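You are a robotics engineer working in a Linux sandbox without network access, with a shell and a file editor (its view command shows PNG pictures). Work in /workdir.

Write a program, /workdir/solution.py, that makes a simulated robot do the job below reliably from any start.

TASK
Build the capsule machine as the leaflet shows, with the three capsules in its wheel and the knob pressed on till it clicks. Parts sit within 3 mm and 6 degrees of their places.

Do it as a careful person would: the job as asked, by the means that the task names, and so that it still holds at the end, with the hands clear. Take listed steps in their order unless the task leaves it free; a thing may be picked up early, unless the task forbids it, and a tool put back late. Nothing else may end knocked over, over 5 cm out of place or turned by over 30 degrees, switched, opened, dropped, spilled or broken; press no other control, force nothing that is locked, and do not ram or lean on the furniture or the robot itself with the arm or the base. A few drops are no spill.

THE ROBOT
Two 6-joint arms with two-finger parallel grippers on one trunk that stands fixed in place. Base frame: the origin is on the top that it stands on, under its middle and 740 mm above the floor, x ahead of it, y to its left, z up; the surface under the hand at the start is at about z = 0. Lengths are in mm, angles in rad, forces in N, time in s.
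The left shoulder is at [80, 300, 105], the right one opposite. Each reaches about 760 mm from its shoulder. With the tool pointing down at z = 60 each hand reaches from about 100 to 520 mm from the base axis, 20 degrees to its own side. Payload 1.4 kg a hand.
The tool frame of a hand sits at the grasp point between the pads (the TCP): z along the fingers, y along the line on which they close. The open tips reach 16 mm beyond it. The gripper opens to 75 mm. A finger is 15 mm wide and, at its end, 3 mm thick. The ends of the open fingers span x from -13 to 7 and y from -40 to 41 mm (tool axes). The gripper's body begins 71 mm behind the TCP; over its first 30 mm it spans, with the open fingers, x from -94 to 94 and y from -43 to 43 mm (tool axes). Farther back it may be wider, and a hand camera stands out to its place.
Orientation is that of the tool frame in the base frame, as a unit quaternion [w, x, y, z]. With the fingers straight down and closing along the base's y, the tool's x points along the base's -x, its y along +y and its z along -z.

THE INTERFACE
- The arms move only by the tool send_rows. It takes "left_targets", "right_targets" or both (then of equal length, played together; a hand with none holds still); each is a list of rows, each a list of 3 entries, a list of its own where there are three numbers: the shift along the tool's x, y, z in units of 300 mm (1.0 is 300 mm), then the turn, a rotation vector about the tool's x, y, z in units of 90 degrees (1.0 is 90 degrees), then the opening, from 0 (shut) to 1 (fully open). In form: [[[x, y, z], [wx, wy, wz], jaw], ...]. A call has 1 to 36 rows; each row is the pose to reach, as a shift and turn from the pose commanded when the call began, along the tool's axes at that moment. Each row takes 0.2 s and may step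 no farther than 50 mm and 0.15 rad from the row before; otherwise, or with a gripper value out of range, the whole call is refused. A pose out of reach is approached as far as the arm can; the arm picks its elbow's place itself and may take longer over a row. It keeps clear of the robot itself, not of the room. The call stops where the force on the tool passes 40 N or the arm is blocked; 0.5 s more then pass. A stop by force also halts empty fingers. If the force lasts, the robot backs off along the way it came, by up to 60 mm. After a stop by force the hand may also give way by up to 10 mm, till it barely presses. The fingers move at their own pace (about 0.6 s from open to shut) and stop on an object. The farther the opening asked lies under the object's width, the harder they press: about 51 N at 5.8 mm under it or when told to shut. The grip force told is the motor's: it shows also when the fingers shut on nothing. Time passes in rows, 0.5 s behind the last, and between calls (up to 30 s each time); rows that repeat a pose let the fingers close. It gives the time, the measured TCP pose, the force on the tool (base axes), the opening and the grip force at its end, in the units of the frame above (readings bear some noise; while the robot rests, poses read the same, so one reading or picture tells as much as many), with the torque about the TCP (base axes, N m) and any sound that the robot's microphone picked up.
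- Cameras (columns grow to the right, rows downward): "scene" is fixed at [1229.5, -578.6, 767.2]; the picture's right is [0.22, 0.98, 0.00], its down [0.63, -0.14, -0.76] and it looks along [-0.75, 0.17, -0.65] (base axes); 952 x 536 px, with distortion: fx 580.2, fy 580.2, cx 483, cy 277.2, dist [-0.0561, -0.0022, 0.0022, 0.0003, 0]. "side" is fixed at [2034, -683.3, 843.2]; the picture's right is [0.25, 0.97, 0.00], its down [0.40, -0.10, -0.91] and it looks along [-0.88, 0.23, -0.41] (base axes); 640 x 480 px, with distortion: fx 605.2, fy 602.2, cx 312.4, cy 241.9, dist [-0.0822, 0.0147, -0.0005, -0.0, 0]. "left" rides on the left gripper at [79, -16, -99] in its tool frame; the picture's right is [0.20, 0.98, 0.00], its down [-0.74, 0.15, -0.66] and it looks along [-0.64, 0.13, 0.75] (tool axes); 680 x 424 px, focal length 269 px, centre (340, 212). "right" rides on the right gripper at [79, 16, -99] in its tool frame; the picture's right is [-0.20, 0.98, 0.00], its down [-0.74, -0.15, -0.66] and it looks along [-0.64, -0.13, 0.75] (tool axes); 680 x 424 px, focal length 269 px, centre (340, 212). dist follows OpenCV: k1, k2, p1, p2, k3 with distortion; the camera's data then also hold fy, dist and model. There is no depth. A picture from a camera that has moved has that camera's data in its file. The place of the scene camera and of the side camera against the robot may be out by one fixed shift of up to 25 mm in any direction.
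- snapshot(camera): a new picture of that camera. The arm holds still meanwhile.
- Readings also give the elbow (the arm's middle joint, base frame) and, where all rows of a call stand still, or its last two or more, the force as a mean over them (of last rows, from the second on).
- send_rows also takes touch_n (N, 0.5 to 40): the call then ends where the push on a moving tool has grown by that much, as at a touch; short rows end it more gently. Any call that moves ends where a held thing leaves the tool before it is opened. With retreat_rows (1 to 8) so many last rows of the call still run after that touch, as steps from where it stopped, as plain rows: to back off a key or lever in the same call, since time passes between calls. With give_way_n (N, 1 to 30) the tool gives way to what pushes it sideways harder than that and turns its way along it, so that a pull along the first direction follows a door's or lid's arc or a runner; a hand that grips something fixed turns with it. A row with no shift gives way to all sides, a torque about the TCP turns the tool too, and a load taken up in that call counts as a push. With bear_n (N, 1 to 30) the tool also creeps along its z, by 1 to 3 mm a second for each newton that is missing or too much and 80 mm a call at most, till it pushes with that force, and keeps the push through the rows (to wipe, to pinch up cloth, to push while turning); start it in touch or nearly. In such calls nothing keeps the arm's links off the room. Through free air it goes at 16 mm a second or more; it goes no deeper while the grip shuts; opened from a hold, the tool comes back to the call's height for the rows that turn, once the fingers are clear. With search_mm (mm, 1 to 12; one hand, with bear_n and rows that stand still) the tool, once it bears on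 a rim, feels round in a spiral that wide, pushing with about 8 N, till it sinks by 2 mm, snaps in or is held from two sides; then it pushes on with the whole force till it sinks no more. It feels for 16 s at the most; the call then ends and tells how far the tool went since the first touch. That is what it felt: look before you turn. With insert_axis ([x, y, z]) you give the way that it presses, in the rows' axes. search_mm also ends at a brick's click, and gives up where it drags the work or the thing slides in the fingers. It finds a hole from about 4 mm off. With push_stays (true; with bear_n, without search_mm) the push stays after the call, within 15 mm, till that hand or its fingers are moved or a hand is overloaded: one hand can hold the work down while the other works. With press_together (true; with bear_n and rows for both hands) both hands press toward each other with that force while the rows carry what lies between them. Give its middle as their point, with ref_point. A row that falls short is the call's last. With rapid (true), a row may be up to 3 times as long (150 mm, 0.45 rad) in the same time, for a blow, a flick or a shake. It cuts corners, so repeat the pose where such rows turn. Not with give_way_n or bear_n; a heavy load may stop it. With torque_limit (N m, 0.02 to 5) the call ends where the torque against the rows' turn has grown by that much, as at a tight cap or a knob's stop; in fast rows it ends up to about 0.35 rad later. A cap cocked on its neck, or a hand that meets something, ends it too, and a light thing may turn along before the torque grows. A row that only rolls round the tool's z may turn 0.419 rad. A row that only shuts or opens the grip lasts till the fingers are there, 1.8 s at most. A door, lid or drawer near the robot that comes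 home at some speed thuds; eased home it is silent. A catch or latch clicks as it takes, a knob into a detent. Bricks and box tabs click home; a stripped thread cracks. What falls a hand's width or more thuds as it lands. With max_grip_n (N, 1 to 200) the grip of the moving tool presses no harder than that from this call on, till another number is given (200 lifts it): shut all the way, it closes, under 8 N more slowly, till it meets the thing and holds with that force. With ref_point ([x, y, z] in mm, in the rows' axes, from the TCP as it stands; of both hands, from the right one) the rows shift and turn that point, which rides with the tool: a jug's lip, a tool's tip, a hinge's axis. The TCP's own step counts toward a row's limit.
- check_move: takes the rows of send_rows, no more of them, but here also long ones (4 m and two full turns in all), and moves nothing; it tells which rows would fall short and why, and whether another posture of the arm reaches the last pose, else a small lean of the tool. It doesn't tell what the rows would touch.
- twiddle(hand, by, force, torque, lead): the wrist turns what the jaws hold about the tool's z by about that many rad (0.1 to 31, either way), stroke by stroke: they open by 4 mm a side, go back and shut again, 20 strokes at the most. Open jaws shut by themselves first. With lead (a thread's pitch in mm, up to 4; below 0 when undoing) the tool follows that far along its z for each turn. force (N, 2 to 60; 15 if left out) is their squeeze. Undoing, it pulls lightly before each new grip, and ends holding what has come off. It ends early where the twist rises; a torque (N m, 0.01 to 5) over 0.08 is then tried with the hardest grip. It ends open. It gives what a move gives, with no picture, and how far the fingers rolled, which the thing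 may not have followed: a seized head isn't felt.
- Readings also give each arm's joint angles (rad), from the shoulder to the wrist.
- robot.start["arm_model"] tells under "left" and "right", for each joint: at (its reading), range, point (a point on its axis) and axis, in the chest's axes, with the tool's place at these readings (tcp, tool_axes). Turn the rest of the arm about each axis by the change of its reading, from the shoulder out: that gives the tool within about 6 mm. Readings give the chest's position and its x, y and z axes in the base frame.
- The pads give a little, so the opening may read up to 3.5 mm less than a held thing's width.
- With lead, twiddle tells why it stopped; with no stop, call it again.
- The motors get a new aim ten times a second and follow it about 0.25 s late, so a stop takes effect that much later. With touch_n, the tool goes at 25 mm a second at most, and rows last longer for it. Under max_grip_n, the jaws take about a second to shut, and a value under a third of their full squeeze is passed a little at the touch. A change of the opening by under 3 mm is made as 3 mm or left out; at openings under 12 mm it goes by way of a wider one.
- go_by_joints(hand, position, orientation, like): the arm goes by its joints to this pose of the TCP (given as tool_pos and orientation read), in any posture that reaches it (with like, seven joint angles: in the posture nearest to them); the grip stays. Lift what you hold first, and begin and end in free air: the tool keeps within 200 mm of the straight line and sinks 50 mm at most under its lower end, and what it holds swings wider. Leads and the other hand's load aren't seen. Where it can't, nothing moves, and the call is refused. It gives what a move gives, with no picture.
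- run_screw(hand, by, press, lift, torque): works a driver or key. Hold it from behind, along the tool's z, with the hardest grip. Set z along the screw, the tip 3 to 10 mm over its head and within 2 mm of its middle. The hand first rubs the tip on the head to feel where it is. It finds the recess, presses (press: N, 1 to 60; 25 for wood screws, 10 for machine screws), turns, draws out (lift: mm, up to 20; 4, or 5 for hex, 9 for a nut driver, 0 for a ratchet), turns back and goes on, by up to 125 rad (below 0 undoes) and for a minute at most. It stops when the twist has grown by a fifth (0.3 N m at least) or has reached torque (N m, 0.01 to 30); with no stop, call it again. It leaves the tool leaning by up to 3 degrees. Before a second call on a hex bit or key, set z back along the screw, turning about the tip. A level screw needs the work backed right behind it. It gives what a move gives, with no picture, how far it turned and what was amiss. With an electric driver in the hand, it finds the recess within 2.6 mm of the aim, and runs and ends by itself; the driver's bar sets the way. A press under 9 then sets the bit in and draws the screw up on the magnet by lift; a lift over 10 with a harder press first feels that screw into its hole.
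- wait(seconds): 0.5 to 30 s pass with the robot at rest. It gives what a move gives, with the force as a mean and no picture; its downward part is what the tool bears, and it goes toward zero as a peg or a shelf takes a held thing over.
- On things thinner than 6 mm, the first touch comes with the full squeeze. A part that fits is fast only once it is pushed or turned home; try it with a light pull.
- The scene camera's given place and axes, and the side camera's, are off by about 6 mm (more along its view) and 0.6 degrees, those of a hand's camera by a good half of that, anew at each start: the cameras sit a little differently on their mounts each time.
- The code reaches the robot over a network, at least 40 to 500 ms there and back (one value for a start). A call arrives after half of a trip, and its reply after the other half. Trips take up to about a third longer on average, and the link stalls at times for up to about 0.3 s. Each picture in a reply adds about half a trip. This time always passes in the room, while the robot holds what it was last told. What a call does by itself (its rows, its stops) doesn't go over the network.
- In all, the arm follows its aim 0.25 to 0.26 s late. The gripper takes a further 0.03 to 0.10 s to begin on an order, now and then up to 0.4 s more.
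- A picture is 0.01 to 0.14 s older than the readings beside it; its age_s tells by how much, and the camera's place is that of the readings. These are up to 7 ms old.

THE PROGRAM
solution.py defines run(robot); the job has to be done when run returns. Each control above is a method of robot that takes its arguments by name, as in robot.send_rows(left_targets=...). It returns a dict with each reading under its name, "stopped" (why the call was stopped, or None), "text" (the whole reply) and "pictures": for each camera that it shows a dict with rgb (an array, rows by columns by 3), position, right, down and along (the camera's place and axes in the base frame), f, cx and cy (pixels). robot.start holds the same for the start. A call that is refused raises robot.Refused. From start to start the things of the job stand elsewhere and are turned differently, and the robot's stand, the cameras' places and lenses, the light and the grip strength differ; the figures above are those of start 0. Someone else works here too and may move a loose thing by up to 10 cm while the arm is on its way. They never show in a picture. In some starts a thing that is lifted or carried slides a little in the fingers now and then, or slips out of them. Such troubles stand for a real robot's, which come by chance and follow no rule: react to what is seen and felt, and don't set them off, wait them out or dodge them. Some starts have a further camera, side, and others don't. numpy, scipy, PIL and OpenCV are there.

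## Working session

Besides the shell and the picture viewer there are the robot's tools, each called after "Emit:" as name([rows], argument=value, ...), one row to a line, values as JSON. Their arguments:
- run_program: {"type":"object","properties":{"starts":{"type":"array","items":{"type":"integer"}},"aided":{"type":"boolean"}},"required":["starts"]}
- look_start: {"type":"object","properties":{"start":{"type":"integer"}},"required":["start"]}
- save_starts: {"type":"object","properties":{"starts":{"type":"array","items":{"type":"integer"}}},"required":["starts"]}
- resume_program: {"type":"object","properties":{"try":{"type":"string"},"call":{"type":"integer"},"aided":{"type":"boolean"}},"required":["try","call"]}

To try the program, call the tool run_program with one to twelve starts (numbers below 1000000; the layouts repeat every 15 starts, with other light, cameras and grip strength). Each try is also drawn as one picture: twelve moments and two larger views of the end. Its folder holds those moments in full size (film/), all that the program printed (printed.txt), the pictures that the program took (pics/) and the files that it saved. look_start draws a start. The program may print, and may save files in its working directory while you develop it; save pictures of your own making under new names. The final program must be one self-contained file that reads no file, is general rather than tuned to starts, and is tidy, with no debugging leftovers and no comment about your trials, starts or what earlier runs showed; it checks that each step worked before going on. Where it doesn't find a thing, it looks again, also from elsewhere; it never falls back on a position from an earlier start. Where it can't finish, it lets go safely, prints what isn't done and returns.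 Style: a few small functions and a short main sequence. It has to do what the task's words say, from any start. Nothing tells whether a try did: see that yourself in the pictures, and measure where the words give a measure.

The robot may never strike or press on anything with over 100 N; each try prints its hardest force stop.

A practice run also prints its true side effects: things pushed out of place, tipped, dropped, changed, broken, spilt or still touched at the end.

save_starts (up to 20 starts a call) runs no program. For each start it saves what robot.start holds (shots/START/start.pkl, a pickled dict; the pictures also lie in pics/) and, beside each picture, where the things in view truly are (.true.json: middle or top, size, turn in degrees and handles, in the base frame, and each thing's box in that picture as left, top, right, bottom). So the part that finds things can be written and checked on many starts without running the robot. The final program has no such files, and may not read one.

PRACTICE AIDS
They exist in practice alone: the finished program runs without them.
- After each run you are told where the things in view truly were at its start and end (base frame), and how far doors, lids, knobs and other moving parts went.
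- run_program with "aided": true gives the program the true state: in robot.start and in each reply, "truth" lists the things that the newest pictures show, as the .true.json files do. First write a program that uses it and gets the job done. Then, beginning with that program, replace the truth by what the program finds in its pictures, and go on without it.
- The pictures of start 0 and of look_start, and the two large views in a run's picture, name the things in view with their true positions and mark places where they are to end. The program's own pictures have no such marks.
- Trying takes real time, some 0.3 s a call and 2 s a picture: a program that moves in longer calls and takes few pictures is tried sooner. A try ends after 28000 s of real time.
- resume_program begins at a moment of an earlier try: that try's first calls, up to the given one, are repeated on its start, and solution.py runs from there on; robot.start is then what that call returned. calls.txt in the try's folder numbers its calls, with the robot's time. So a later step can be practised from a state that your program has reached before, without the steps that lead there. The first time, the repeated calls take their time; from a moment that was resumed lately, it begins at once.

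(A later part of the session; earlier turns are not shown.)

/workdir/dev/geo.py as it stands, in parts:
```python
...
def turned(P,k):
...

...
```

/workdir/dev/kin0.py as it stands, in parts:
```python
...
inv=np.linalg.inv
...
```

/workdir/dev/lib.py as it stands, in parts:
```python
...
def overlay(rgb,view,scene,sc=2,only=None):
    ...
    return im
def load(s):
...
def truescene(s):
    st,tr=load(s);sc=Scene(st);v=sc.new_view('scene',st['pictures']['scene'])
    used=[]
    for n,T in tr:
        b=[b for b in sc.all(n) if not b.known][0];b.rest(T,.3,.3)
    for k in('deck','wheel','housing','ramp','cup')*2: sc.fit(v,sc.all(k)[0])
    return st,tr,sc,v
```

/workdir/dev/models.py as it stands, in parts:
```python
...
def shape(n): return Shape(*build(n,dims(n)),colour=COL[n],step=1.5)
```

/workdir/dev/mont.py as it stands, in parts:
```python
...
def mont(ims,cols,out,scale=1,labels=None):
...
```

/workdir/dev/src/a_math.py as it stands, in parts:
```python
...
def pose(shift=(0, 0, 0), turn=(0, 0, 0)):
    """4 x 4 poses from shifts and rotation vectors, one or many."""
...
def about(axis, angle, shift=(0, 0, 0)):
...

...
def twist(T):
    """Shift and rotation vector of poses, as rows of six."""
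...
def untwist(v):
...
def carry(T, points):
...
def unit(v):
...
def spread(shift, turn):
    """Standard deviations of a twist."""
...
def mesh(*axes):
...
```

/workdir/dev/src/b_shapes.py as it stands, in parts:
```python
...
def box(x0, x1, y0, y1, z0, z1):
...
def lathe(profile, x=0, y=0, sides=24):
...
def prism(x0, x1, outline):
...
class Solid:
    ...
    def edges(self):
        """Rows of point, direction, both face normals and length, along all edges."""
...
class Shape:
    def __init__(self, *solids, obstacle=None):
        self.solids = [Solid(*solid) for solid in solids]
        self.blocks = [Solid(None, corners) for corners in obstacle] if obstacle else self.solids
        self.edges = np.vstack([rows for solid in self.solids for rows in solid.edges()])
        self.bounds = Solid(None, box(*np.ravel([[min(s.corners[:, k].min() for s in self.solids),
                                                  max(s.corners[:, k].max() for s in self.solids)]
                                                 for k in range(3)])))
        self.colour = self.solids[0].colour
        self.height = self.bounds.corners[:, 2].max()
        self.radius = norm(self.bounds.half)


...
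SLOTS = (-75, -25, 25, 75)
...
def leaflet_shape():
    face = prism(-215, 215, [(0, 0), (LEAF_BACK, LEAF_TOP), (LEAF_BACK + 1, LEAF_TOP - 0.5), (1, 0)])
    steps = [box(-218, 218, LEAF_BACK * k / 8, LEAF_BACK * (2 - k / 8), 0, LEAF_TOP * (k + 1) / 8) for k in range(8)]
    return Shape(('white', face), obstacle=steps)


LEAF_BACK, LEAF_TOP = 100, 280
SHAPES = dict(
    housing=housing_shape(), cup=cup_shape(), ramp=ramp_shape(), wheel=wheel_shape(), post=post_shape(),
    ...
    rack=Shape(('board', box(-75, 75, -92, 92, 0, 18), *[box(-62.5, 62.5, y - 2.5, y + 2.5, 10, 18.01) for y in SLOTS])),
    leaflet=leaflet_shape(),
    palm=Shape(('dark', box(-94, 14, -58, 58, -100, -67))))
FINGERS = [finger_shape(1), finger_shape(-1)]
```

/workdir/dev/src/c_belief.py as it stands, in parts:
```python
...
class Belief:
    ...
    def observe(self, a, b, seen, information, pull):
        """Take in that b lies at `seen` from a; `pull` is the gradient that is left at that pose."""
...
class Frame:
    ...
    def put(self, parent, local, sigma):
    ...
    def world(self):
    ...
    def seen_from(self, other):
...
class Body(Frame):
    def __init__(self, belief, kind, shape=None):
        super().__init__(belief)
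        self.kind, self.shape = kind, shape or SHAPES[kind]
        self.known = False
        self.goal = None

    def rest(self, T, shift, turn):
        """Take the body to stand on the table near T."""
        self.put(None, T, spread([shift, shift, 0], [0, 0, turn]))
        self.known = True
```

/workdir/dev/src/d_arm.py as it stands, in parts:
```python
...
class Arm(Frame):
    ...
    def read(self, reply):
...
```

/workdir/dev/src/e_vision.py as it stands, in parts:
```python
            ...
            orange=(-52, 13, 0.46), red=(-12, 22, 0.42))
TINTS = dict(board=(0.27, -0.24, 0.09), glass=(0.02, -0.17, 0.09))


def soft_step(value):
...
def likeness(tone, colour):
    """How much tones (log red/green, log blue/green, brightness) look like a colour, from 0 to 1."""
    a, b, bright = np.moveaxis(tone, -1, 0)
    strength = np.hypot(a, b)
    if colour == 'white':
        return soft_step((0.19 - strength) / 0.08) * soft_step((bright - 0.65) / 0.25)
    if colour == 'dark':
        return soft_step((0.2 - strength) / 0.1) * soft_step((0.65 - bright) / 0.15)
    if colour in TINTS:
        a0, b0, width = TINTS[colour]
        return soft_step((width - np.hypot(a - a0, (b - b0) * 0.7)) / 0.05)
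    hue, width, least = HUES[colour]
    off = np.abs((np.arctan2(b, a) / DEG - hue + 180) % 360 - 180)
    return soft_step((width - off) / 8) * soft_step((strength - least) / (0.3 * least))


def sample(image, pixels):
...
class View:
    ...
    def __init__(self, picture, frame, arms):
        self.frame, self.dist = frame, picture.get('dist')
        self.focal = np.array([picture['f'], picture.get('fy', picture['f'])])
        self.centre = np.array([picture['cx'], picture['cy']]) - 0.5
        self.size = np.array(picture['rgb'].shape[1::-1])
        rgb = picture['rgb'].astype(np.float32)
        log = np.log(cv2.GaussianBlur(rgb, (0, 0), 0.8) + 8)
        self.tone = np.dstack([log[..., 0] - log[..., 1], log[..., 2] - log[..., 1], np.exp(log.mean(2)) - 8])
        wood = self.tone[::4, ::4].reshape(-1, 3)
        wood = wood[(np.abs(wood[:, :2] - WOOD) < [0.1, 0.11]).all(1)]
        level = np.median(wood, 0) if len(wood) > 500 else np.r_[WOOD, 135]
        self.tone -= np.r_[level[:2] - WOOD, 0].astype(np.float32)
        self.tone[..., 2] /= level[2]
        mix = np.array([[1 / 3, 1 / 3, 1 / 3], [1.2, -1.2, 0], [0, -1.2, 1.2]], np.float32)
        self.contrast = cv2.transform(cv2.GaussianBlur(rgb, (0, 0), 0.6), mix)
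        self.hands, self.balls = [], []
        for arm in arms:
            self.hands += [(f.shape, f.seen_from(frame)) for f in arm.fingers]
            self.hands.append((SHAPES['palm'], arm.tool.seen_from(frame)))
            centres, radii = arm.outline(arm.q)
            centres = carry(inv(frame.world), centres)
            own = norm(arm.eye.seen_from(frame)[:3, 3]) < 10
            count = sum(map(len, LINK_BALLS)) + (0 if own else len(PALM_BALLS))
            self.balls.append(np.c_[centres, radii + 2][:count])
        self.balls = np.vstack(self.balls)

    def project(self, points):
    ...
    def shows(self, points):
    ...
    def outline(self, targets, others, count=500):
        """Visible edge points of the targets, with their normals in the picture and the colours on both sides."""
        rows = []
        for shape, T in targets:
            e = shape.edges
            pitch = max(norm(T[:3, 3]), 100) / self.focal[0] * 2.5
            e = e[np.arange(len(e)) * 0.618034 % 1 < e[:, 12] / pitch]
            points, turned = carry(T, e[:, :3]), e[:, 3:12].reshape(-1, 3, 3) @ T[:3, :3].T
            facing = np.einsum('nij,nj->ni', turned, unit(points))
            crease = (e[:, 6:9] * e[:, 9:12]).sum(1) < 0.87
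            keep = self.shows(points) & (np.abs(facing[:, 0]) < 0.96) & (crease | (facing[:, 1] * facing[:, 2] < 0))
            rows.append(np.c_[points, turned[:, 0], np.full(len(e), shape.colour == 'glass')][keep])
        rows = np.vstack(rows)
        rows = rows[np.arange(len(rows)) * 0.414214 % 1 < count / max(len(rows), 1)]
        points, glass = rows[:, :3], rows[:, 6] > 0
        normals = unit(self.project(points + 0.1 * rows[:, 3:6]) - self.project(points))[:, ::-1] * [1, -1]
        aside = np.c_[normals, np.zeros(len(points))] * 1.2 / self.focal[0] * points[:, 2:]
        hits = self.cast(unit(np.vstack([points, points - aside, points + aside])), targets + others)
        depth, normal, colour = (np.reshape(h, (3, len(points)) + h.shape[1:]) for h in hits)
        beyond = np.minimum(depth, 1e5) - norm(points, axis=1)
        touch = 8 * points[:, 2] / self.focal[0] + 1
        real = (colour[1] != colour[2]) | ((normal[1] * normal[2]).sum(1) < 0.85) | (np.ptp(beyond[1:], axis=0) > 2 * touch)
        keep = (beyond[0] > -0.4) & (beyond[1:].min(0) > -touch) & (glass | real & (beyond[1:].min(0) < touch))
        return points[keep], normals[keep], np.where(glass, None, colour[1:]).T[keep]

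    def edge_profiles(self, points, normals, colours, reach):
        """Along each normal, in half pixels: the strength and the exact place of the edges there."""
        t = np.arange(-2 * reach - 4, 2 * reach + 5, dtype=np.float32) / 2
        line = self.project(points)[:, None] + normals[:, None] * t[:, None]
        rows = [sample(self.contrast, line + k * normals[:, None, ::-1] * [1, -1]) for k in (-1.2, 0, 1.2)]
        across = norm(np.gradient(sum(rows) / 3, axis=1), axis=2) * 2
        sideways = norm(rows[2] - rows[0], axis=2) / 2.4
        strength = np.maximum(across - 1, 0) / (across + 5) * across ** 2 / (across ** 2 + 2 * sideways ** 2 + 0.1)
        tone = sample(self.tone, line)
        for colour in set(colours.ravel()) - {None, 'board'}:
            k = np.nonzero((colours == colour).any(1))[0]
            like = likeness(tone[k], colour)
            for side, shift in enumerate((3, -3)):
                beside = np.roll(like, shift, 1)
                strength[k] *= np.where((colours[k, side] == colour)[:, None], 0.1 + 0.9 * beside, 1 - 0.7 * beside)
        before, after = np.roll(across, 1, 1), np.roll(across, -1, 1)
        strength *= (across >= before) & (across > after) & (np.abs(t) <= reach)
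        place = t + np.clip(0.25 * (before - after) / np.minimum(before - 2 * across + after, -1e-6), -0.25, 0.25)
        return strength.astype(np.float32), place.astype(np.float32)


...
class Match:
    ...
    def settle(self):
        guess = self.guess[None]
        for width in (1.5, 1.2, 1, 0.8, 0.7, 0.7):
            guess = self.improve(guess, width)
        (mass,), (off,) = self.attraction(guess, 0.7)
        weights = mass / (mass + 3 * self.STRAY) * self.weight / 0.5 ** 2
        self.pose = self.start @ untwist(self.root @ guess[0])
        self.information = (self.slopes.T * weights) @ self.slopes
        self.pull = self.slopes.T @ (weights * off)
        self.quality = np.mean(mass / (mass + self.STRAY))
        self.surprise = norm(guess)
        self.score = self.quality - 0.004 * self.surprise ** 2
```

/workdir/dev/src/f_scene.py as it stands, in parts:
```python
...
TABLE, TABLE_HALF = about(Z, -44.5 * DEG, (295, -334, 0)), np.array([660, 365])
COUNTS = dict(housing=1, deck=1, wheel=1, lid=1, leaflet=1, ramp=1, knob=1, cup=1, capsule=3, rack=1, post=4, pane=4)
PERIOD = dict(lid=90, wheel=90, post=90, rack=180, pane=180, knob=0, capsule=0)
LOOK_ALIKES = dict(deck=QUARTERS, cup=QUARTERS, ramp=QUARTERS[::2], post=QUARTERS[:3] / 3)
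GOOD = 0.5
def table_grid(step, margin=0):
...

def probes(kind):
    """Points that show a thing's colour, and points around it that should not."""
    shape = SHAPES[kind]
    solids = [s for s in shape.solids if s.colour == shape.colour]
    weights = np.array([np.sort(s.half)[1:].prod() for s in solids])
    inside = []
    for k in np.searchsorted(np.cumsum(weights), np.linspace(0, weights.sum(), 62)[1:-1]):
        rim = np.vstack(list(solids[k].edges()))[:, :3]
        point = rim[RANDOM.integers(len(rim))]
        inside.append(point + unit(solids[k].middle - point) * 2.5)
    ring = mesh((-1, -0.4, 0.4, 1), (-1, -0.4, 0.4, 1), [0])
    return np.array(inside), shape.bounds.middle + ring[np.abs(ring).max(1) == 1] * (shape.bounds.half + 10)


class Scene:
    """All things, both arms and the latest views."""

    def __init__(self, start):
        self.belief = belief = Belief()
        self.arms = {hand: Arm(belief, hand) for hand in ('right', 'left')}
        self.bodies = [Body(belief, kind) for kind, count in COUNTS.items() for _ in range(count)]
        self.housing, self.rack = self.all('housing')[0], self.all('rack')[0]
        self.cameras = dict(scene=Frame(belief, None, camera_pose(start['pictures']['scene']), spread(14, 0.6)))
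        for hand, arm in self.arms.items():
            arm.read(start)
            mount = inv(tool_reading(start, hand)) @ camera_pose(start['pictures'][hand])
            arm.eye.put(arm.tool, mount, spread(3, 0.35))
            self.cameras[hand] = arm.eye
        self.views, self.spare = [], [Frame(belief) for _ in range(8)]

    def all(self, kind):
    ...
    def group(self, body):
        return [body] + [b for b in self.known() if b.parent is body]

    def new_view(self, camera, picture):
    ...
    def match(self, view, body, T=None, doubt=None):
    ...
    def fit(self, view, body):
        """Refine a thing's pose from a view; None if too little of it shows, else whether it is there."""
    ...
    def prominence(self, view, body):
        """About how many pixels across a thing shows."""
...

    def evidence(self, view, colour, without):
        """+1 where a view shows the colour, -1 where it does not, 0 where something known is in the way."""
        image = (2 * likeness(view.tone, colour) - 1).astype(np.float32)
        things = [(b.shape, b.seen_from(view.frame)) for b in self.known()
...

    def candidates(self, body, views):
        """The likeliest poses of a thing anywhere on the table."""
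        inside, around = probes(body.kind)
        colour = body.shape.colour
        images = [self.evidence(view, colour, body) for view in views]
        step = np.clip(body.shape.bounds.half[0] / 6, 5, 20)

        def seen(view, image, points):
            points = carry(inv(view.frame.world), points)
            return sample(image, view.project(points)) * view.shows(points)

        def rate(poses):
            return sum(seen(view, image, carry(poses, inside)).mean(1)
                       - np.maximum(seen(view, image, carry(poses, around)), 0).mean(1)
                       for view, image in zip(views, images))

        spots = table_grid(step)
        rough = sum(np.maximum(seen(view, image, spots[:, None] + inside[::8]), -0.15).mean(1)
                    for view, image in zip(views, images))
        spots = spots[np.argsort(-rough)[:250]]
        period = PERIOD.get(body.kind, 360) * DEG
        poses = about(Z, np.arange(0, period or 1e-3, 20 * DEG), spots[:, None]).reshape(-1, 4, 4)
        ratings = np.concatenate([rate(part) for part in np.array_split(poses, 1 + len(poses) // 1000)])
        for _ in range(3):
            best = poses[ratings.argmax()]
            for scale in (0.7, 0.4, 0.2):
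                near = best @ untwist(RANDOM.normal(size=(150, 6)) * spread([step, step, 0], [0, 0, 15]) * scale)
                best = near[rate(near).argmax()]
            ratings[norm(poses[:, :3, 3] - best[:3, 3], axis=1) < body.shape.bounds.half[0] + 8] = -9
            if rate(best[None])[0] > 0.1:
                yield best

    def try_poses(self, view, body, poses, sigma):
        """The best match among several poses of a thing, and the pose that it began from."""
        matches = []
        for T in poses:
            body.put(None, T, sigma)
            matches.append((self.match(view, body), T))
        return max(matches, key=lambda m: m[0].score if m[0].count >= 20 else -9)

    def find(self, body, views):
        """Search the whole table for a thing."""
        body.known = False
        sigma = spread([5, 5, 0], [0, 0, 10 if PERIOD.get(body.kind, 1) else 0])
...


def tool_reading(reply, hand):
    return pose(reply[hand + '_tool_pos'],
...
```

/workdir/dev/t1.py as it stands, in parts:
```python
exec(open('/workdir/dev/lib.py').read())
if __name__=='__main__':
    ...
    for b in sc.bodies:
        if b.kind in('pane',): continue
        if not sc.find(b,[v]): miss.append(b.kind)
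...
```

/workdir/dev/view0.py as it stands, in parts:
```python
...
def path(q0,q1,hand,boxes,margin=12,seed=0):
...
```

View /workdir/tmp/a.png

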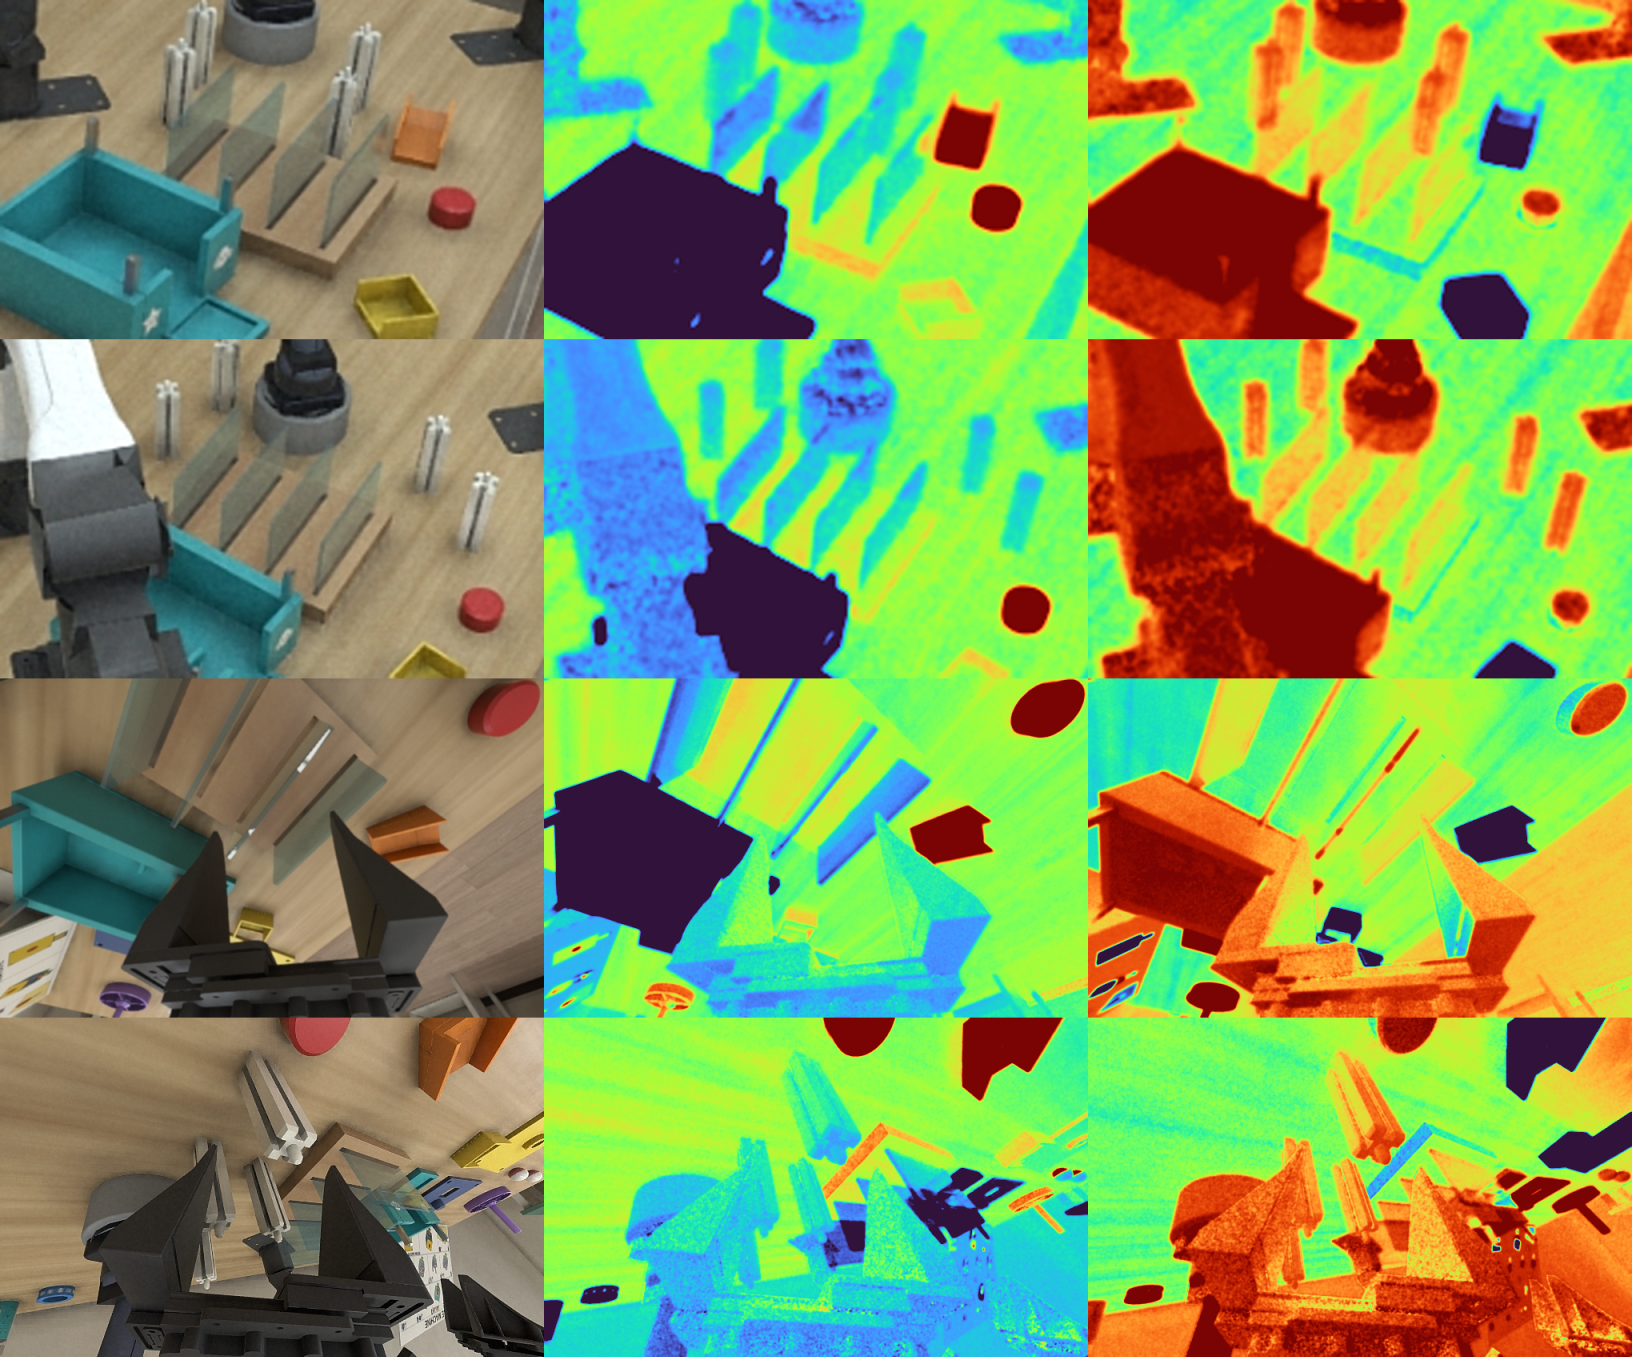

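```bash
cd /workdir; python - <<'E'
import re
def sub(f,a,b,n=1):
    s=open(f).read();assert a in s,(f,a);open(f,'w').write(s.replace(a,b,n))
B='dev/src/b_shapes.py';V='dev/src/e_vision.py';S='dev/src/f_scene.py';C='dev/src/c_belief.py'
sub(B,"""        self.edges = np.vstack([rows for solid in self.solids for rows in solid.edges()])
""","""        self.rims = [np.vstack(list(solid.edges())) for solid in self.solids]
        self.edges = np.vstack(self.rims)
""")
sub(B,"""    face = prism(-215, 215, [(0, 0), (LEAF_BACK, LEAF_TOP), (LEAF_BACK + 1, LEAF_TOP - 0.5), (1, 0)])
    steps = [box(-218, 218, LEAF_BACK * k / 8, LEAF_BACK * (2 - k / 8), 0, LEAF_TOP * (k + 1) / 8) for k in range(8)]
""","""    face = prism(-210, 210, [(0, 0), (150, 261), (151, 260.5), (1, 0)])
    steps = [box(-214, 214, 152 * k, 165, 0, 264 * k + 22) for k in np.arange(12) / 12]
""")
sub(B,"LEAF_BACK, LEAF_TOP = 100, 280\n","")
sub(B,"    leaflet=leaflet_shape(),\n","""    leaflet=leaflet_shape(),
    mast=Shape((None, lathe([(48, 0), (48, 35)])), (None, lathe([(35, 35), (35, 110)])),
               (None, lathe([(18, 110), (18, 900)]))),
""")
sub(V,"TINTS = dict(board=(0.27, -0.24, 0.09), glass=(0.02, -0.17, 0.09))\n","")
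sub(V,"""    if colour == 'dark':
        return soft_step((0.2 - strength) / 0.1) * soft_step((0.65 - bright) / 0.15)
    if colour in TINTS:
        a0, b0, width = TINTS[colour]
        return soft_step((width - np.hypot(a - a0, (b - b0) * 0.7)) / 0.05)
""","""    if colour == 'snow':
        return soft_step((0.11 - strength) / 0.04) * soft_step((bright - 1.2) / 0.2)
    if colour == 'dark':
        return soft_step((0.62 - bright) / 0.15)
    if colour == 'glass':
        return soft_step((0.08 - np.abs(a)) / 0.04) * soft_step((0.08 - np.abs(b + 0.18)) / 0.04)
""")
sub(V,"""        self.hands, self.balls = [], []
""","""        self.grain = float(np.median(norm(self.contrast[::5, 1:] - self.contrast[::5, :-1], axis=2)))
        self.hands, self.balls = [], []
""")
sub(V,"""            crease = (e[:, 6:9] * e[:, 9:12]).sum(1) < 0.87
""","""            crease = ((e[:, 6:9] * e[:, 9:12]).sum(1) < 0.87) & (shape.colour != 'glass')
""")
sub(V,"""            rows.append(np.c_[points, turned[:, 0], np.full(len(e), shape.colour == 'glass')][keep])
""","""            inward = np.sign(np.cross(turned[:, 0], points) @ carry(T, shape.bounds.middle[None])[0])
            rows.append(np.c_[points, turned[:, 0] * np.where(inward < 0, 1, -1)[:, None],
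                              np.full(len(e), shape.colour == 'glass')][keep])
""")
sub(V,"np.where(glass, None, colour[1:]).T[keep]","np.where(glass, [['glass'], [None]], colour[1:]).T[keep]")
sub(V,"strength = np.maximum(across - 1, 0) / (across + 5) * across ** 2 / (across ** 2 + 2 * sideways ** 2 + 0.1)",
"""strength = np.maximum(across - self.grain, 0) / (across + 4 + self.grain)
        strength *= across ** 2 / (across ** 2 + 2 * sideways ** 2 + 0.1)""")
sub(V,"""- {None, 'board'}:""","""- {None, 'board', 'glass'}:""")
sub(V,"""        before, after = np.roll(across""","""        k = np.nonzero(colours[:, 0] == 'glass')[0]
        tinge = np.abs(tone[k, :, 0] + 0.1) + 0.4 * np.abs(tone[k, :, 1] + 0.08)
        strength[k] = np.sqrt(strength[k]) * np.clip((np.roll(tinge, -3, 1) - np.roll(tinge, 3, 1)) / 0.06, 0.05, 1)
        before, after = np.roll(across""")
sub(C,"""        self.known = False
        self.goal = None
""","""        self.found = False

    @property
    def known(self):
        return self.found and getattr(self.parent, 'known', True)
""")
sub(C,"self.known = True","self.found = True")
s=open(S).read()
a=s.index('def probes');b=s.index('class Scene')
s=s[:a]+'''def probes(group, colour, inset):
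    """Points that show a group's colour, and points around it that should not."""
    pieces = [(solid, rim, T) for shape, T in group for solid, rim in zip(shape.solids, shape.rims)
              if solid.colour == colour]
    sizes = np.cumsum([np.sort(solid.half)[1:].prod() for solid, _, _ in pieces])
    inside = []
    for k in RANDOM.permutation(np.searchsorted(sizes, np.linspace(0, sizes[-1], 62)[1:-1])):
        solid, rim, T = pieces[k]
        point = rim[RANDOM.integers(len(rim)), :3]
        inside.append(carry(T, point + unit(solid.middle - point) * inset)[0])
    ring, bounds = mesh((-1, -0.4, 0.4, 1), (-1, -0.4, 0.4, 1), [0]), group[0][0].bounds
    return np.array(inside), bounds.middle + ring[np.abs(ring).max(1) == 1] * (bounds.half + 10)


'''+s[b:]
s=s.replace("body.known = ","body.found = ")
s=s.replace("[b for b in self.known() if b.parent is body]","[b for b in self.bodies if b.found and b.parent is body]")
s=s.replace("""        inside, around = probes(body.kind)
        colour = body.shape.colour
        images = [self.evidence(view, colour, body) for view in views]
        step = np.clip(body.shape.bounds.half[0] / 6, 5, 20)
""","""        colour = 'glass' if body is self.rack else body.shape.colour
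        step = np.clip(body.shape.bounds.half[0] / 6, 5, 15)
        inside, around = probes([(b.shape, b.seen_from(body)) for b in self.group(body)], colour, step * 0.6)
        images = [self.evidence(view, 'snow' if body.kind in ('capsule', 'leaflet') else colour) for view in views]
""")
s=s.replace("""        rough = sum(np.maximum(seen(view, image, spots[:, None] + inside[::8]), -0.15).mean(1)
                    for view, image in zip(views, images))
        spots = spots[np.argsort(-rough)[:250]]
""","""        rough = sum(np.maximum(seen(view, image, spots[:, None] + inside[:6]), -0.15).mean(1)
                    for view, image in zip(views, images))
        spots = spots[np.argsort(-rough)[:300 if step > 5 and body.kind != 'leaflet' else 1500]]
""")
s=s.replace("def evidence(self, view, colour, without)","def evidence(self, view, colour)").replace("""for b in self.known()
                  if b is not without and b.kind not in ('pane', 'rack')]""","""for b in self.known() if b.kind not in ('pane', 'rack')]""")
s=s.replace("COUNTS = dict(housing=1,","COUNTS = dict(mast=1, housing=1,")
s=s.replace("LOOK_ALIKES = dict(deck","LOOK_ALIKES = dict(housing=QUARTERS, deck")
s=s.replace("""        self.cameras = dict(""","""        self.all('mast')[0].rest(pose((-35, 0, 0)), 12, 0)
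        for pane, y in zip(self.all('pane'), SLOTS):
            pane.put(self.rack, pose((0, y, 10)), spread([0.8, 0.4, 0.1], [1, 0.1, 0.3]))
            pane.found = True
        self.cameras = dict(""")
open(S,'w').write(s)
s=open('dev/lib.py').read().replace("if not b.known][0]","if not b.known][0]");open('dev/lib.py','w').write(s)
E
cat > dev/ed.py <<'E'
def sub(f,a,b,n=1):
    import glob
    f=glob.glob('/workdir/dev/src/%s_*.py'%f)[0] if len(f)==1 else f
    s=open(f).read();assert a in s,(f,a);open(f,'w').write(s.replace(a,b,n))
E
sed -i "s/if b.kind in('pane',): continue/if b.kind in('pane','mast'): continue/" dev/t1.py; python dev/t1.py 0 16 19 23 1 2 33 5003
python - <<'E'
exec(open('/workdir/dev/lib.py').read())
ims=[]
for s in (0,23,19,2,33,21):
    st,tr,sc,v=truescene(s)
    P=sc.all('pane');r=sc.rack;r.rest(pose([*np.mean([b.world[:2,3] for b in P],0),0],twist(P[0].world)[3:]),.1,.1)
    c=v.project(carry(inv(v.frame.world),np.array([[110,-60,70.]])))[0].astype(int)
    im=overlay(st['pictures']['scene']['rgb'],v,[(b.shape,b.seen_from(v.frame)) for b in sc.known()],3,[i for i,b in enumerate(sc.known()) if b.kind in('rack','mast')])
    ims.append(im[max(0,c[1]*3-270):c[1]*3+270,c[0]*3-280:c[0]*3+280])
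mont(ims,3,'tmp/a.png')
E
```

```text
0 6.0s miss ['leaflet', 'capsule', 'capsule', 'rack', 'post', 'post', 'post', 'post'] mast 0/0 q0.36 hous 2/180 q0.53 deck 3/-0 q0.67 whee 1/-1 q0.69 lid 0/0 q0.85 ramp 10/-0 q0.70 knob 0/0 q0.88 cup 7/-2 q0.75 caps 1/0 q0.81
16 5.3s miss ['leaflet', 'capsule', 'capsule', 'capsule', 'rack', 'post', 'post', 'post', 'post'] mast 0/0 q0.45 hous 2/-1 q0.68 deck 1/-0 q0.60 whee 3/-0 q0.65 lid 0/0 q0.76 ramp 4/-0 q0.73 knob 0/0 q0.87 cup 5/-0 q0.73
19 5.6s miss ['leaflet', 'capsule', 'rack', 'post', 'post', 'post'] mast 0/0 q0.40 hous 1/-1 q0.78 deck 1/-0 q0.63 whee 2/-0 q0.71 lid 0/0 q0.83 ramp 3/0 q0.78 knob 0/0 q0.86 cup 2/0 q0.78 caps 2/0 q0.88 caps 2/0 q0.88 post 30/10 q0.56
23 5.7s miss ['housing', 'leaflet', 'capsule', 'rack', 'post', 'post', 'post', 'post'] mast 0/0 q0.36 deck 1/-0 q0.69 whee 1/-0 q0.67 lid 0/0 q0.80 ramp 3/-1 q0.72 knob 0/0 q0.88 cup 3/-0 q0.76 caps 1/0 q0.88 caps 1/0 q0.88
1 5.4s miss ['leaflet', 'capsule', 'capsule', 'capsule', 'rack', 'post', 'post', 'post', 'post'] mast 0/0 q0.51 hous 1/-0 q0.68 deck 1/0 q0.69 whee 1/-0 q0.67 lid 0/0 q0.80 ramp 2/0 q0.71 knob 0/0 q0.87 cup 2/-1 q0.73
2 5.6s miss ['leaflet', 'knob', 'capsule', 'capsule', 'rack', 'post', 'post', 'post', 'post'] mast 0/0 q0.39 hous 2/-1 q0.74 deck 1/-1 q0.66 whee 3/-0 q0.68 lid 0/0 q0.78 ramp 3/0 q0.79 cup 4/-1 q0.70 caps 3/0 q0.87
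33 5.6s miss ['leaflet', 'capsule', 'capsule', 'rack', 'post', 'post', 'post', 'post'] mast 0/0 q0.37 hous 2/-0 q0.71 deck 1/-0 q0.62 whee 2/0 q0.65 lid 0/0 q0.80 ramp 0/0 q0.77 knob 0/0 q0.85 cup 3/-2 q0.70 caps 3/0 q0.87
5003 5.8s miss ['housing', 'leaflet', 'capsule', 'rack', 'post', 'post', 'post', 'post'] mast 0/0 q0.41 deck 1/-1 q0.64 whee 1/-0 q0.69 lid 0/0 q0.74 ramp 4/-0 q0.80 knob 0/0 q0.84 cup 4/-0 q0.74 caps 2/0 q0.87 caps 3/0 q0.87
```

View /workdir/tmp/a.png

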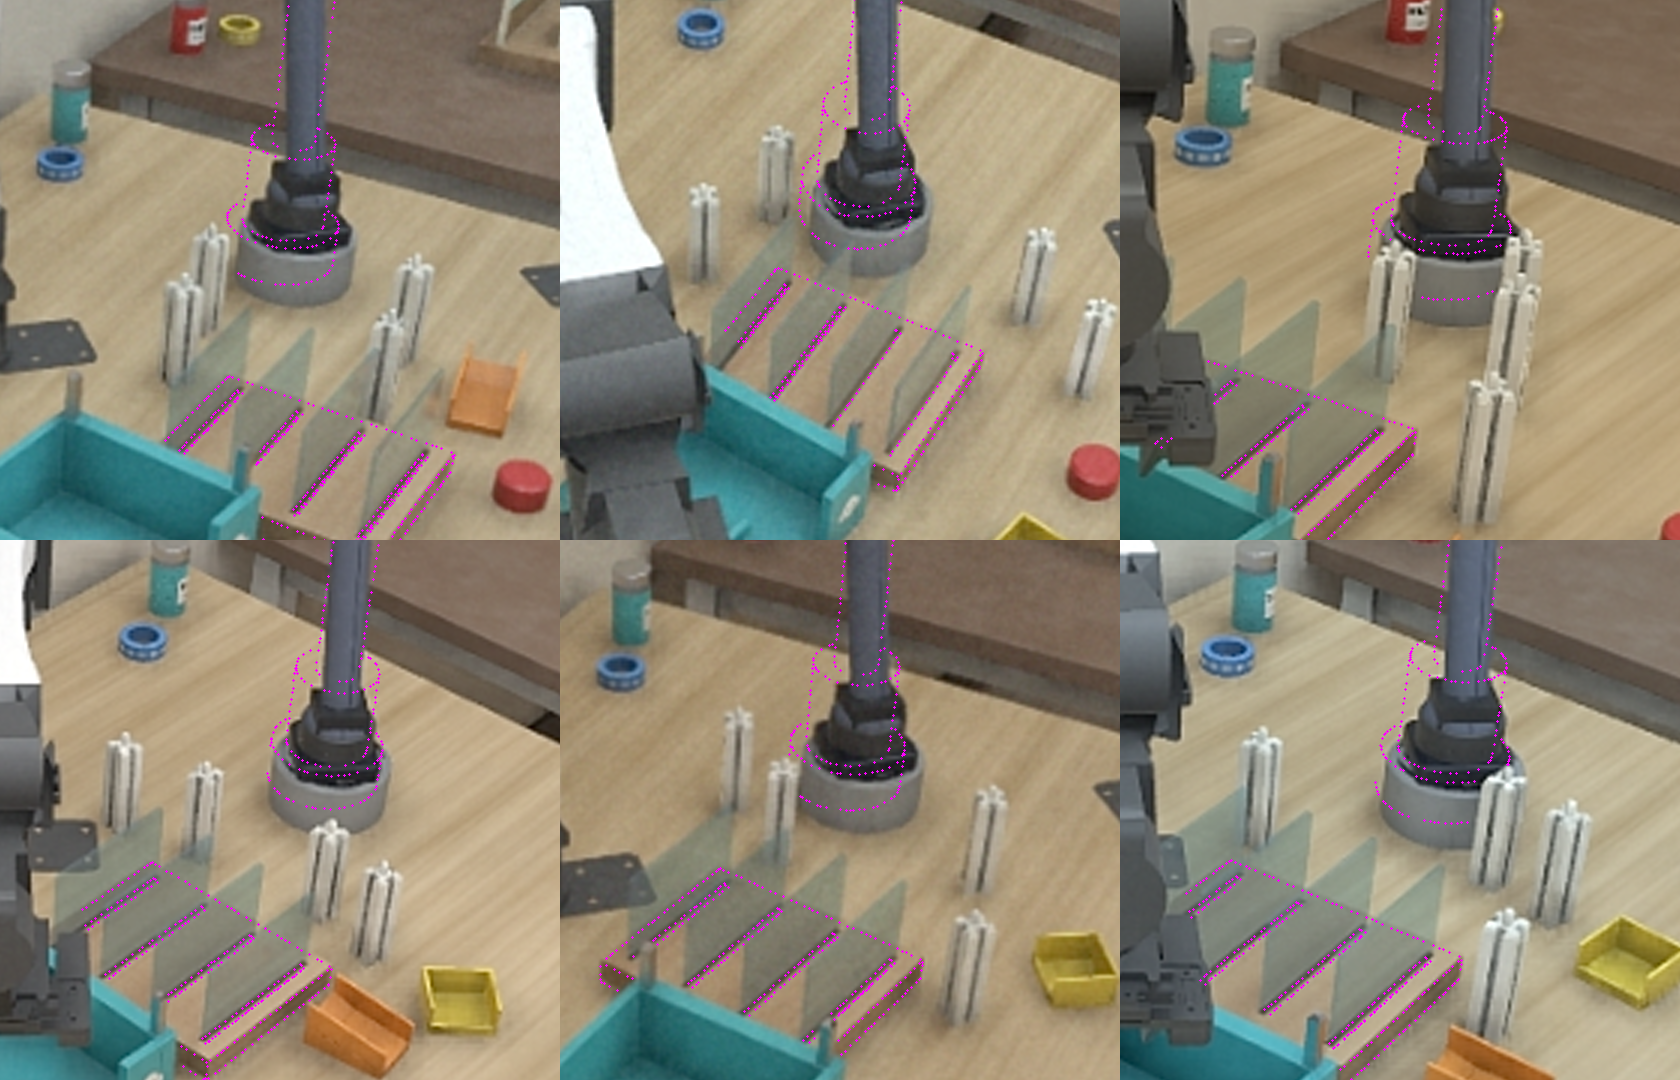

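```bash
cd /workdir; python - <<'E'
import sys;sys.path.insert(0,'dev')
from ed import sub
sub('f',"rest(pose((-35, 0, 0)), 12, 0)","rest(pose(), 8, 0)")
sub('b',"""lathe([(48, 0), (48, 35)])), (None, lathe([(35, 35), (35, 110)])),
               (None, lathe([(18, 110), (18, 900)]""","""lathe([(50, 0), (50, 40)])), (None, lathe([(45, 40), (28, 70), (24, 100)])),
               (None, lathe([(18, 100), (18, 900)]""")
exec(open('/workdir/dev/lib.py').read())
for s in (0,23):
    st,tr=load(s);sc=Scene(st);v=sc.new_view('scene',st['pictures']['scene'])
    for k in('housing','leaflet','rack'):
        b=sc.all(k)[0];print(s,k,[twist(T)[[0,1,5]] for n,T in tr if n==k or n=='pane' and k=='rack'])
        sigma=spread([5,5,0],[0,0,10])
        for T in sc.candidates(b,[v]):
            o=''
            for A in T@about(Z,LOOK_ALIKES.get(k,[0])):
                b.put(None,A,sigma);m=sc.match(v,b);o+=' | %s q%.2f s%.1f n%d blur%.1f'%(twist(v.frame.world@m.pose)[[0,1,5]],m.quality,getattr(m,'surprise',0),m.count,getattr(m,'blur',0))
            print('  ',twist(T)[[0,1,5]],o)
E
```

```text
0 housing [array([ 363.36, -286.47,    2.23])]
   [ 310.48 -257.28   -0.35]  | [ 310.67 -265.22   -0.46] q0.23 s1.2 n275 blur13.6 | [ 320.37 -251.49    1.15] q0.20 s0.7 n292 blur14.4 | [ 301.66 -265.54    2.64] q0.24 s1.2 n293 blur13.6 | [ 310.44 -264.77   -2.02] q0.21 s1.3 n283 blur13.9
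   [ 246.4  -272.27   -2.4 ]  | [ 307.04 -286.24   -2.47] q0.36 s3.3 n323 blur13.4 | [ 343.23 -290.91   -0.9 ] q0.60 s5.9 n323 blur13.5 | [ 302.62 -285.27    0.67] q0.30 s3.1 n351 blur13.8 | [ 293.65 -285.5     2.26] q0.45 s3.2 n345 blur13.3
   [ 359.85 -322.96    2.81]  | [ 327.3  -301.39    2.27] q0.56 s3.8 n349 blur13.8 | [ 348.22 -295.68   -2.46] q0.46 s3.4 n334 blur13.8 | [ 342.84 -299.     -0.9 ] q0.60 s3.2 n317 blur13.6 | [ 355.54 -289.96    0.75] q0.31 s3.3 n359 blur14.5
0 leaflet []
   [ 382.22 -635.01    2.45]  | [ 417.33 -642.04    2.38] q0.77 s2.9 n444 blur19.8
   [ 372.79 -849.56   -0.07]  | [ 362.89 -845.33    0.02] q0.18 s1.1 n337 blur27.8
0 rack [array([337.  , -57.  ,   2.34]), array([301.  , -92.  ,   2.34]), array([ 266.  , -127.  ,    2.34]), array([ 230.  , -161.  ,    2.34])]
   [124.06 -79.51   1.43]  | [111.74 -95.61   1.18] q0.26 s1.9 n275 blur12.5
   [ 210.27 -106.82    2.9 ]  | [ 217.53 -119.87    2.78] q0.34 s1.5 n323 blur12.9
   [ 397.33 -987.61    0.1 ]  | [ 380.79 -951.75    0.11] q0.13 s1.7 n447 blur15.9
23 housing [array([ 281.02, -203.28,    2.27])]
   [ 268.27 -213.35    1.52]  | [ 298.75 -221.38    1.59] q0.15 s1.5 n148 blur13.7 | [ 283.65 -227.75   -3.13] q0.12 s1.0 n137 blur13.3 | [ 299.59 -217.86   -1.41] q0.23 s1.8 n134 blur13.2 | [ 284.77 -193.02   -0.12] q0.22 s1.6 n115 blur13.0
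   [ 217.48 -226.31   -0.93]  | [ 262.19 -214.49   -0.88] q0.56 s2.8 n127 blur12.3 | [ 264.94 -216.19    0.69] q0.50 s3.0 n111 blur12.3 | [ 263.01 -215.28    2.26] q0.70 s3.0 n158 blur13.0 | [ 257.93 -214.04   -2.44] q0.41 s2.3 n131 blur11.9
23 leaflet []
   [ 132.07 -662.81   -1.26]  | [ 120.44 -675.54   -1.09] q0.22 s1.5 n280 blur18.5
   [ -41.17 -517.19   -0.99]  | [ -39.71 -505.82   -1.17] q0.25 s1.1 n253 blur17.8
23 rack [array([207.  , -22.  ,   2.37]), array([173.  , -58.  ,   2.37]), array([138.  , -94.  ,   2.37]), array([ 103.  , -130.  ,    2.37])]
   [ 619.95 -938.29    2.6 ]  | [ 662.81 -896.15    2.35] q0.17 s4.0 n422 blur16.8
   [  562.76 -1001.95     2.42]  | [ 560.26 -997.01    2.37] q0.08 s1.3 n400 blur17.2
   [-185.59 -401.22    0.19]  | [-168.   -433.58    0.25] q0.14 s2.1 n346 blur11.3
```

```bash
cd /workdir; python - <<'E'
S='dev/src/f_scene.py'
s=open(S).read()
a=s.index('    def candidates');b=s.index('def tool_reading')
s=s[:a]+'''    def candidates(self, body, views):
        """The likeliest poses of a thing anywhere on the table."""
        colour = 'glass' if body is self.rack else body.shape.colour
        width = body.shape.bounds.half[0]
        step = np.clip(width / 6, 5, 24)
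        inside = probes([(b.shape, b.seen_from(body)) for b in self.group(body)], colour, min(step * 0.4, 6))
        around = lathe([(1.6 * width + 8, 4)], sides=12)
        images = [self.evidence(view, 'snow' if body.kind in ('capsule', 'leaflet') else colour) for view in views]

        def seen(points):
            for view, image in zip(views, images):
                local = carry(inv(view.frame.world), points)
                yield sample(image, view.project(local)) * view.shows(local)

        def rate(poses, count):
            rating = sum(e.mean(1) for e in seen(carry(poses, inside[:count])))
            if width < 30:
                rating -= sum(2 * np.maximum((e > 0).mean(1) - 0.35, 0) for e in seen(carry(poses, around)))
            return rating

        spots = table_grid(step)
        spots = spots[np.max([e.max(1) for e in seen(spots[:, None] + inside[:4 if width < 30 else 16])], 0) > 0]
        yaws = np.arange(0, PERIOD.get(body.kind, 360) or 1, np.clip(1200 / width, 10, 90)) * DEG
        poses = about(Z, yaws, spots[:, None]).reshape(-1, 4, 4)
        if len(poses):
            ratings = np.concatenate([rate(part, 20) for part in np.array_split(poses, 1 + len(poses) // 3000)])
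            poses = poses[np.argsort(-ratings)[:1500]]
            ratings = rate(poses, 60)
        for _ in range(4 if len(poses) else 0):
            best = poses[ratings.argmax()]
            ratings[norm(poses[:, :3, 3] - best[:3, 3], axis=1) < min(width + 8, 40)] = -9
            for scale in (0.7, 0.4, 0.2):
                near = best @ untwist(RANDOM.normal(size=(100, 6)) * spread([step, step, 0], [0, 0, 15]) * scale)
                best = near[rate(near, 60).argmax()]
            if rate(best[None], 60)[0] > 0:
                yield best

    def best_match(self, view, body, poses, sigma):
        matches = [self.match(view, body, T, np.diag(sigma ** 2)) for T in inv(view.frame.world) @ poses]
        return max(matches, key=lambda m: m.score if m.count >= 20 else -9)

    def accept(self, view, body, match):
        """Take a thing to stand on the table where a match has found it."""
        T = view.frame.world @ match.pose
        body.rest(about(Z, np.arctan2(T[1, 0], T[0, 0]), T[:3, 3] * [1, 1, 0]), 40, 20 * bool(PERIOD.get(body.kind, 1)))
        self.belief.observe(view.frame, body, match.pose, match.information, match.pull)

    def find(self, body, views):
        """Search the whole table for a thing."""
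        body.found = False
        reach = np.clip(body.shape.bounds.half[0] / 10, 4, 15)
        sigma = spread([reach, reach, 1.5], [0.4, 0.4, 8 * bool(PERIOD.get(body.kind, 1))])
        for T in self.candidates(body, views):
            body.put(None, T, sigma)
            ranked = sorted(views, key=lambda v: -self.prominence(v, body))[:3]
            for view in ranked:
                match = self.best_match(view, body, T @ about(Z, LOOK_ALIKES.get(body.kind, [0])), sigma)
                if match.score > GOOD:
                    self.accept(view, body, match)
                    for other in ranked:
                        if other is not view:
                            self.fit(other, body)
                    return True
        return False


'''+s[b:]
s=s.replace('''"""Points that show a group's colour, and points around it that should not."""''','''"""Points of a group of shapes that show a colour."""''')
a=s.index("    ring, bounds = mesh");b=s.index('class Scene')
s=s[:a]+"    return np.array(inside)\n\n\n"+s[b:]
open(S,'w').write(s)
E
python dev/t1.py 0 16 19 23 1 2 33 5003
```

```text
0 4.7s miss ['leaflet', 'capsule', 'capsule', 'capsule', 'rack', 'post', 'post', 'post', 'post'] mast 0/0 q0.49 hous 2/-0 q0.73 deck 2/-0 q0.67 whee 3/-0 q0.68 lid 0/0 q0.85 ramp 7/-0 q0.70 knob 0/0 q0.84 cup 5/-1 q0.77
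16 3.6s miss ['rack', 'post', 'post', 'post'] mast 0/0 q0.62 hous 1/-1 q0.68 deck 1/-0 q0.60 whee 2/-1 q0.67 lid 0/0 q0.77 leaf 0/0 q0.74 ramp 2/-0 q0.72 knob 0/0 q0.85 cup 4/1 q0.73 caps 2/0 q0.79 caps 2/0 q0.83 caps 2/0 q0.83 post 7/28 q0.57
19 3.9s miss ['rack', 'post', 'post', 'post'] mast 0/0 q0.41 hous 1/-1 q0.77 deck 1/-0 q0.60 whee 2/-42 q0.54 lid 0/0 q0.82 leaf 0/0 q0.76 ramp 4/-0 q0.78 knob 0/0 q0.85 cup 2/-0 q0.79 caps 3/0 q0.87 caps 2/0 q0.86 caps 2/0 q0.84 post 59/10 q0.56
23 4.9s miss ['leaflet', 'capsule', 'capsule', 'capsule', 'rack', 'post', 'post', 'post', 'post'] mast 0/0 q0.49 hous 2/-0 q0.71 deck 0/-1 q0.70 whee 2/-0 q0.66 lid 0/0 q0.81 ramp 2/-1 q0.72 knob 0/0 q0.87 cup 2/-0 q0.76
1 3.7s miss ['rack', 'post', 'post', 'post'] mast 0/0 q0.58 hous 1/-0 q0.69 deck 1/0 q0.68 whee 1/-0 q0.66 lid 0/0 q0.78 leaf 0/0 q0.76 ramp 1/0 q0.71 knob 0/0 q0.88 cup 0/-1 q0.72 caps 1/0 q0.87 caps 1/0 q0.87 caps 1/0 q0.87 post 8/28 q0.60
2 4.7s miss ['leaflet', 'knob', 'capsule', 'capsule', 'capsule', 'rack', 'post', 'post', 'post', 'post'] mast 0/0 q0.54 hous 2/-1 q0.75 deck 1/-1 q0.67 whee 2/-0 q0.69 lid 0/0 q0.78 ramp 3/1 q0.78 cup 3/-2 q0.68
33 4.8s miss ['leaflet', 'capsule', 'capsule', 'capsule', 'rack', 'post', 'post', 'post', 'post'] mast 0/0 q0.50 hous 2/-0 q0.72 deck 1/0 q0.62 whee 2/0 q0.65 lid 0/0 q0.80 ramp 0/0 q0.77 knob 0/0 q0.87 cup 2/-2 q0.69
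5003 4.8s miss ['leaflet', 'capsule', 'capsule', 'capsule', 'rack', 'post', 'post', 'post', 'post'] mast 0/0 q0.54 hous 2/-1 q0.76 deck 1/-1 q0.64 whee 2/-0 q0.70 lid 0/0 q0.74 ramp 3/-0 q0.79 knob 0/0 q0.86 cup 3/-0 q0.74
```

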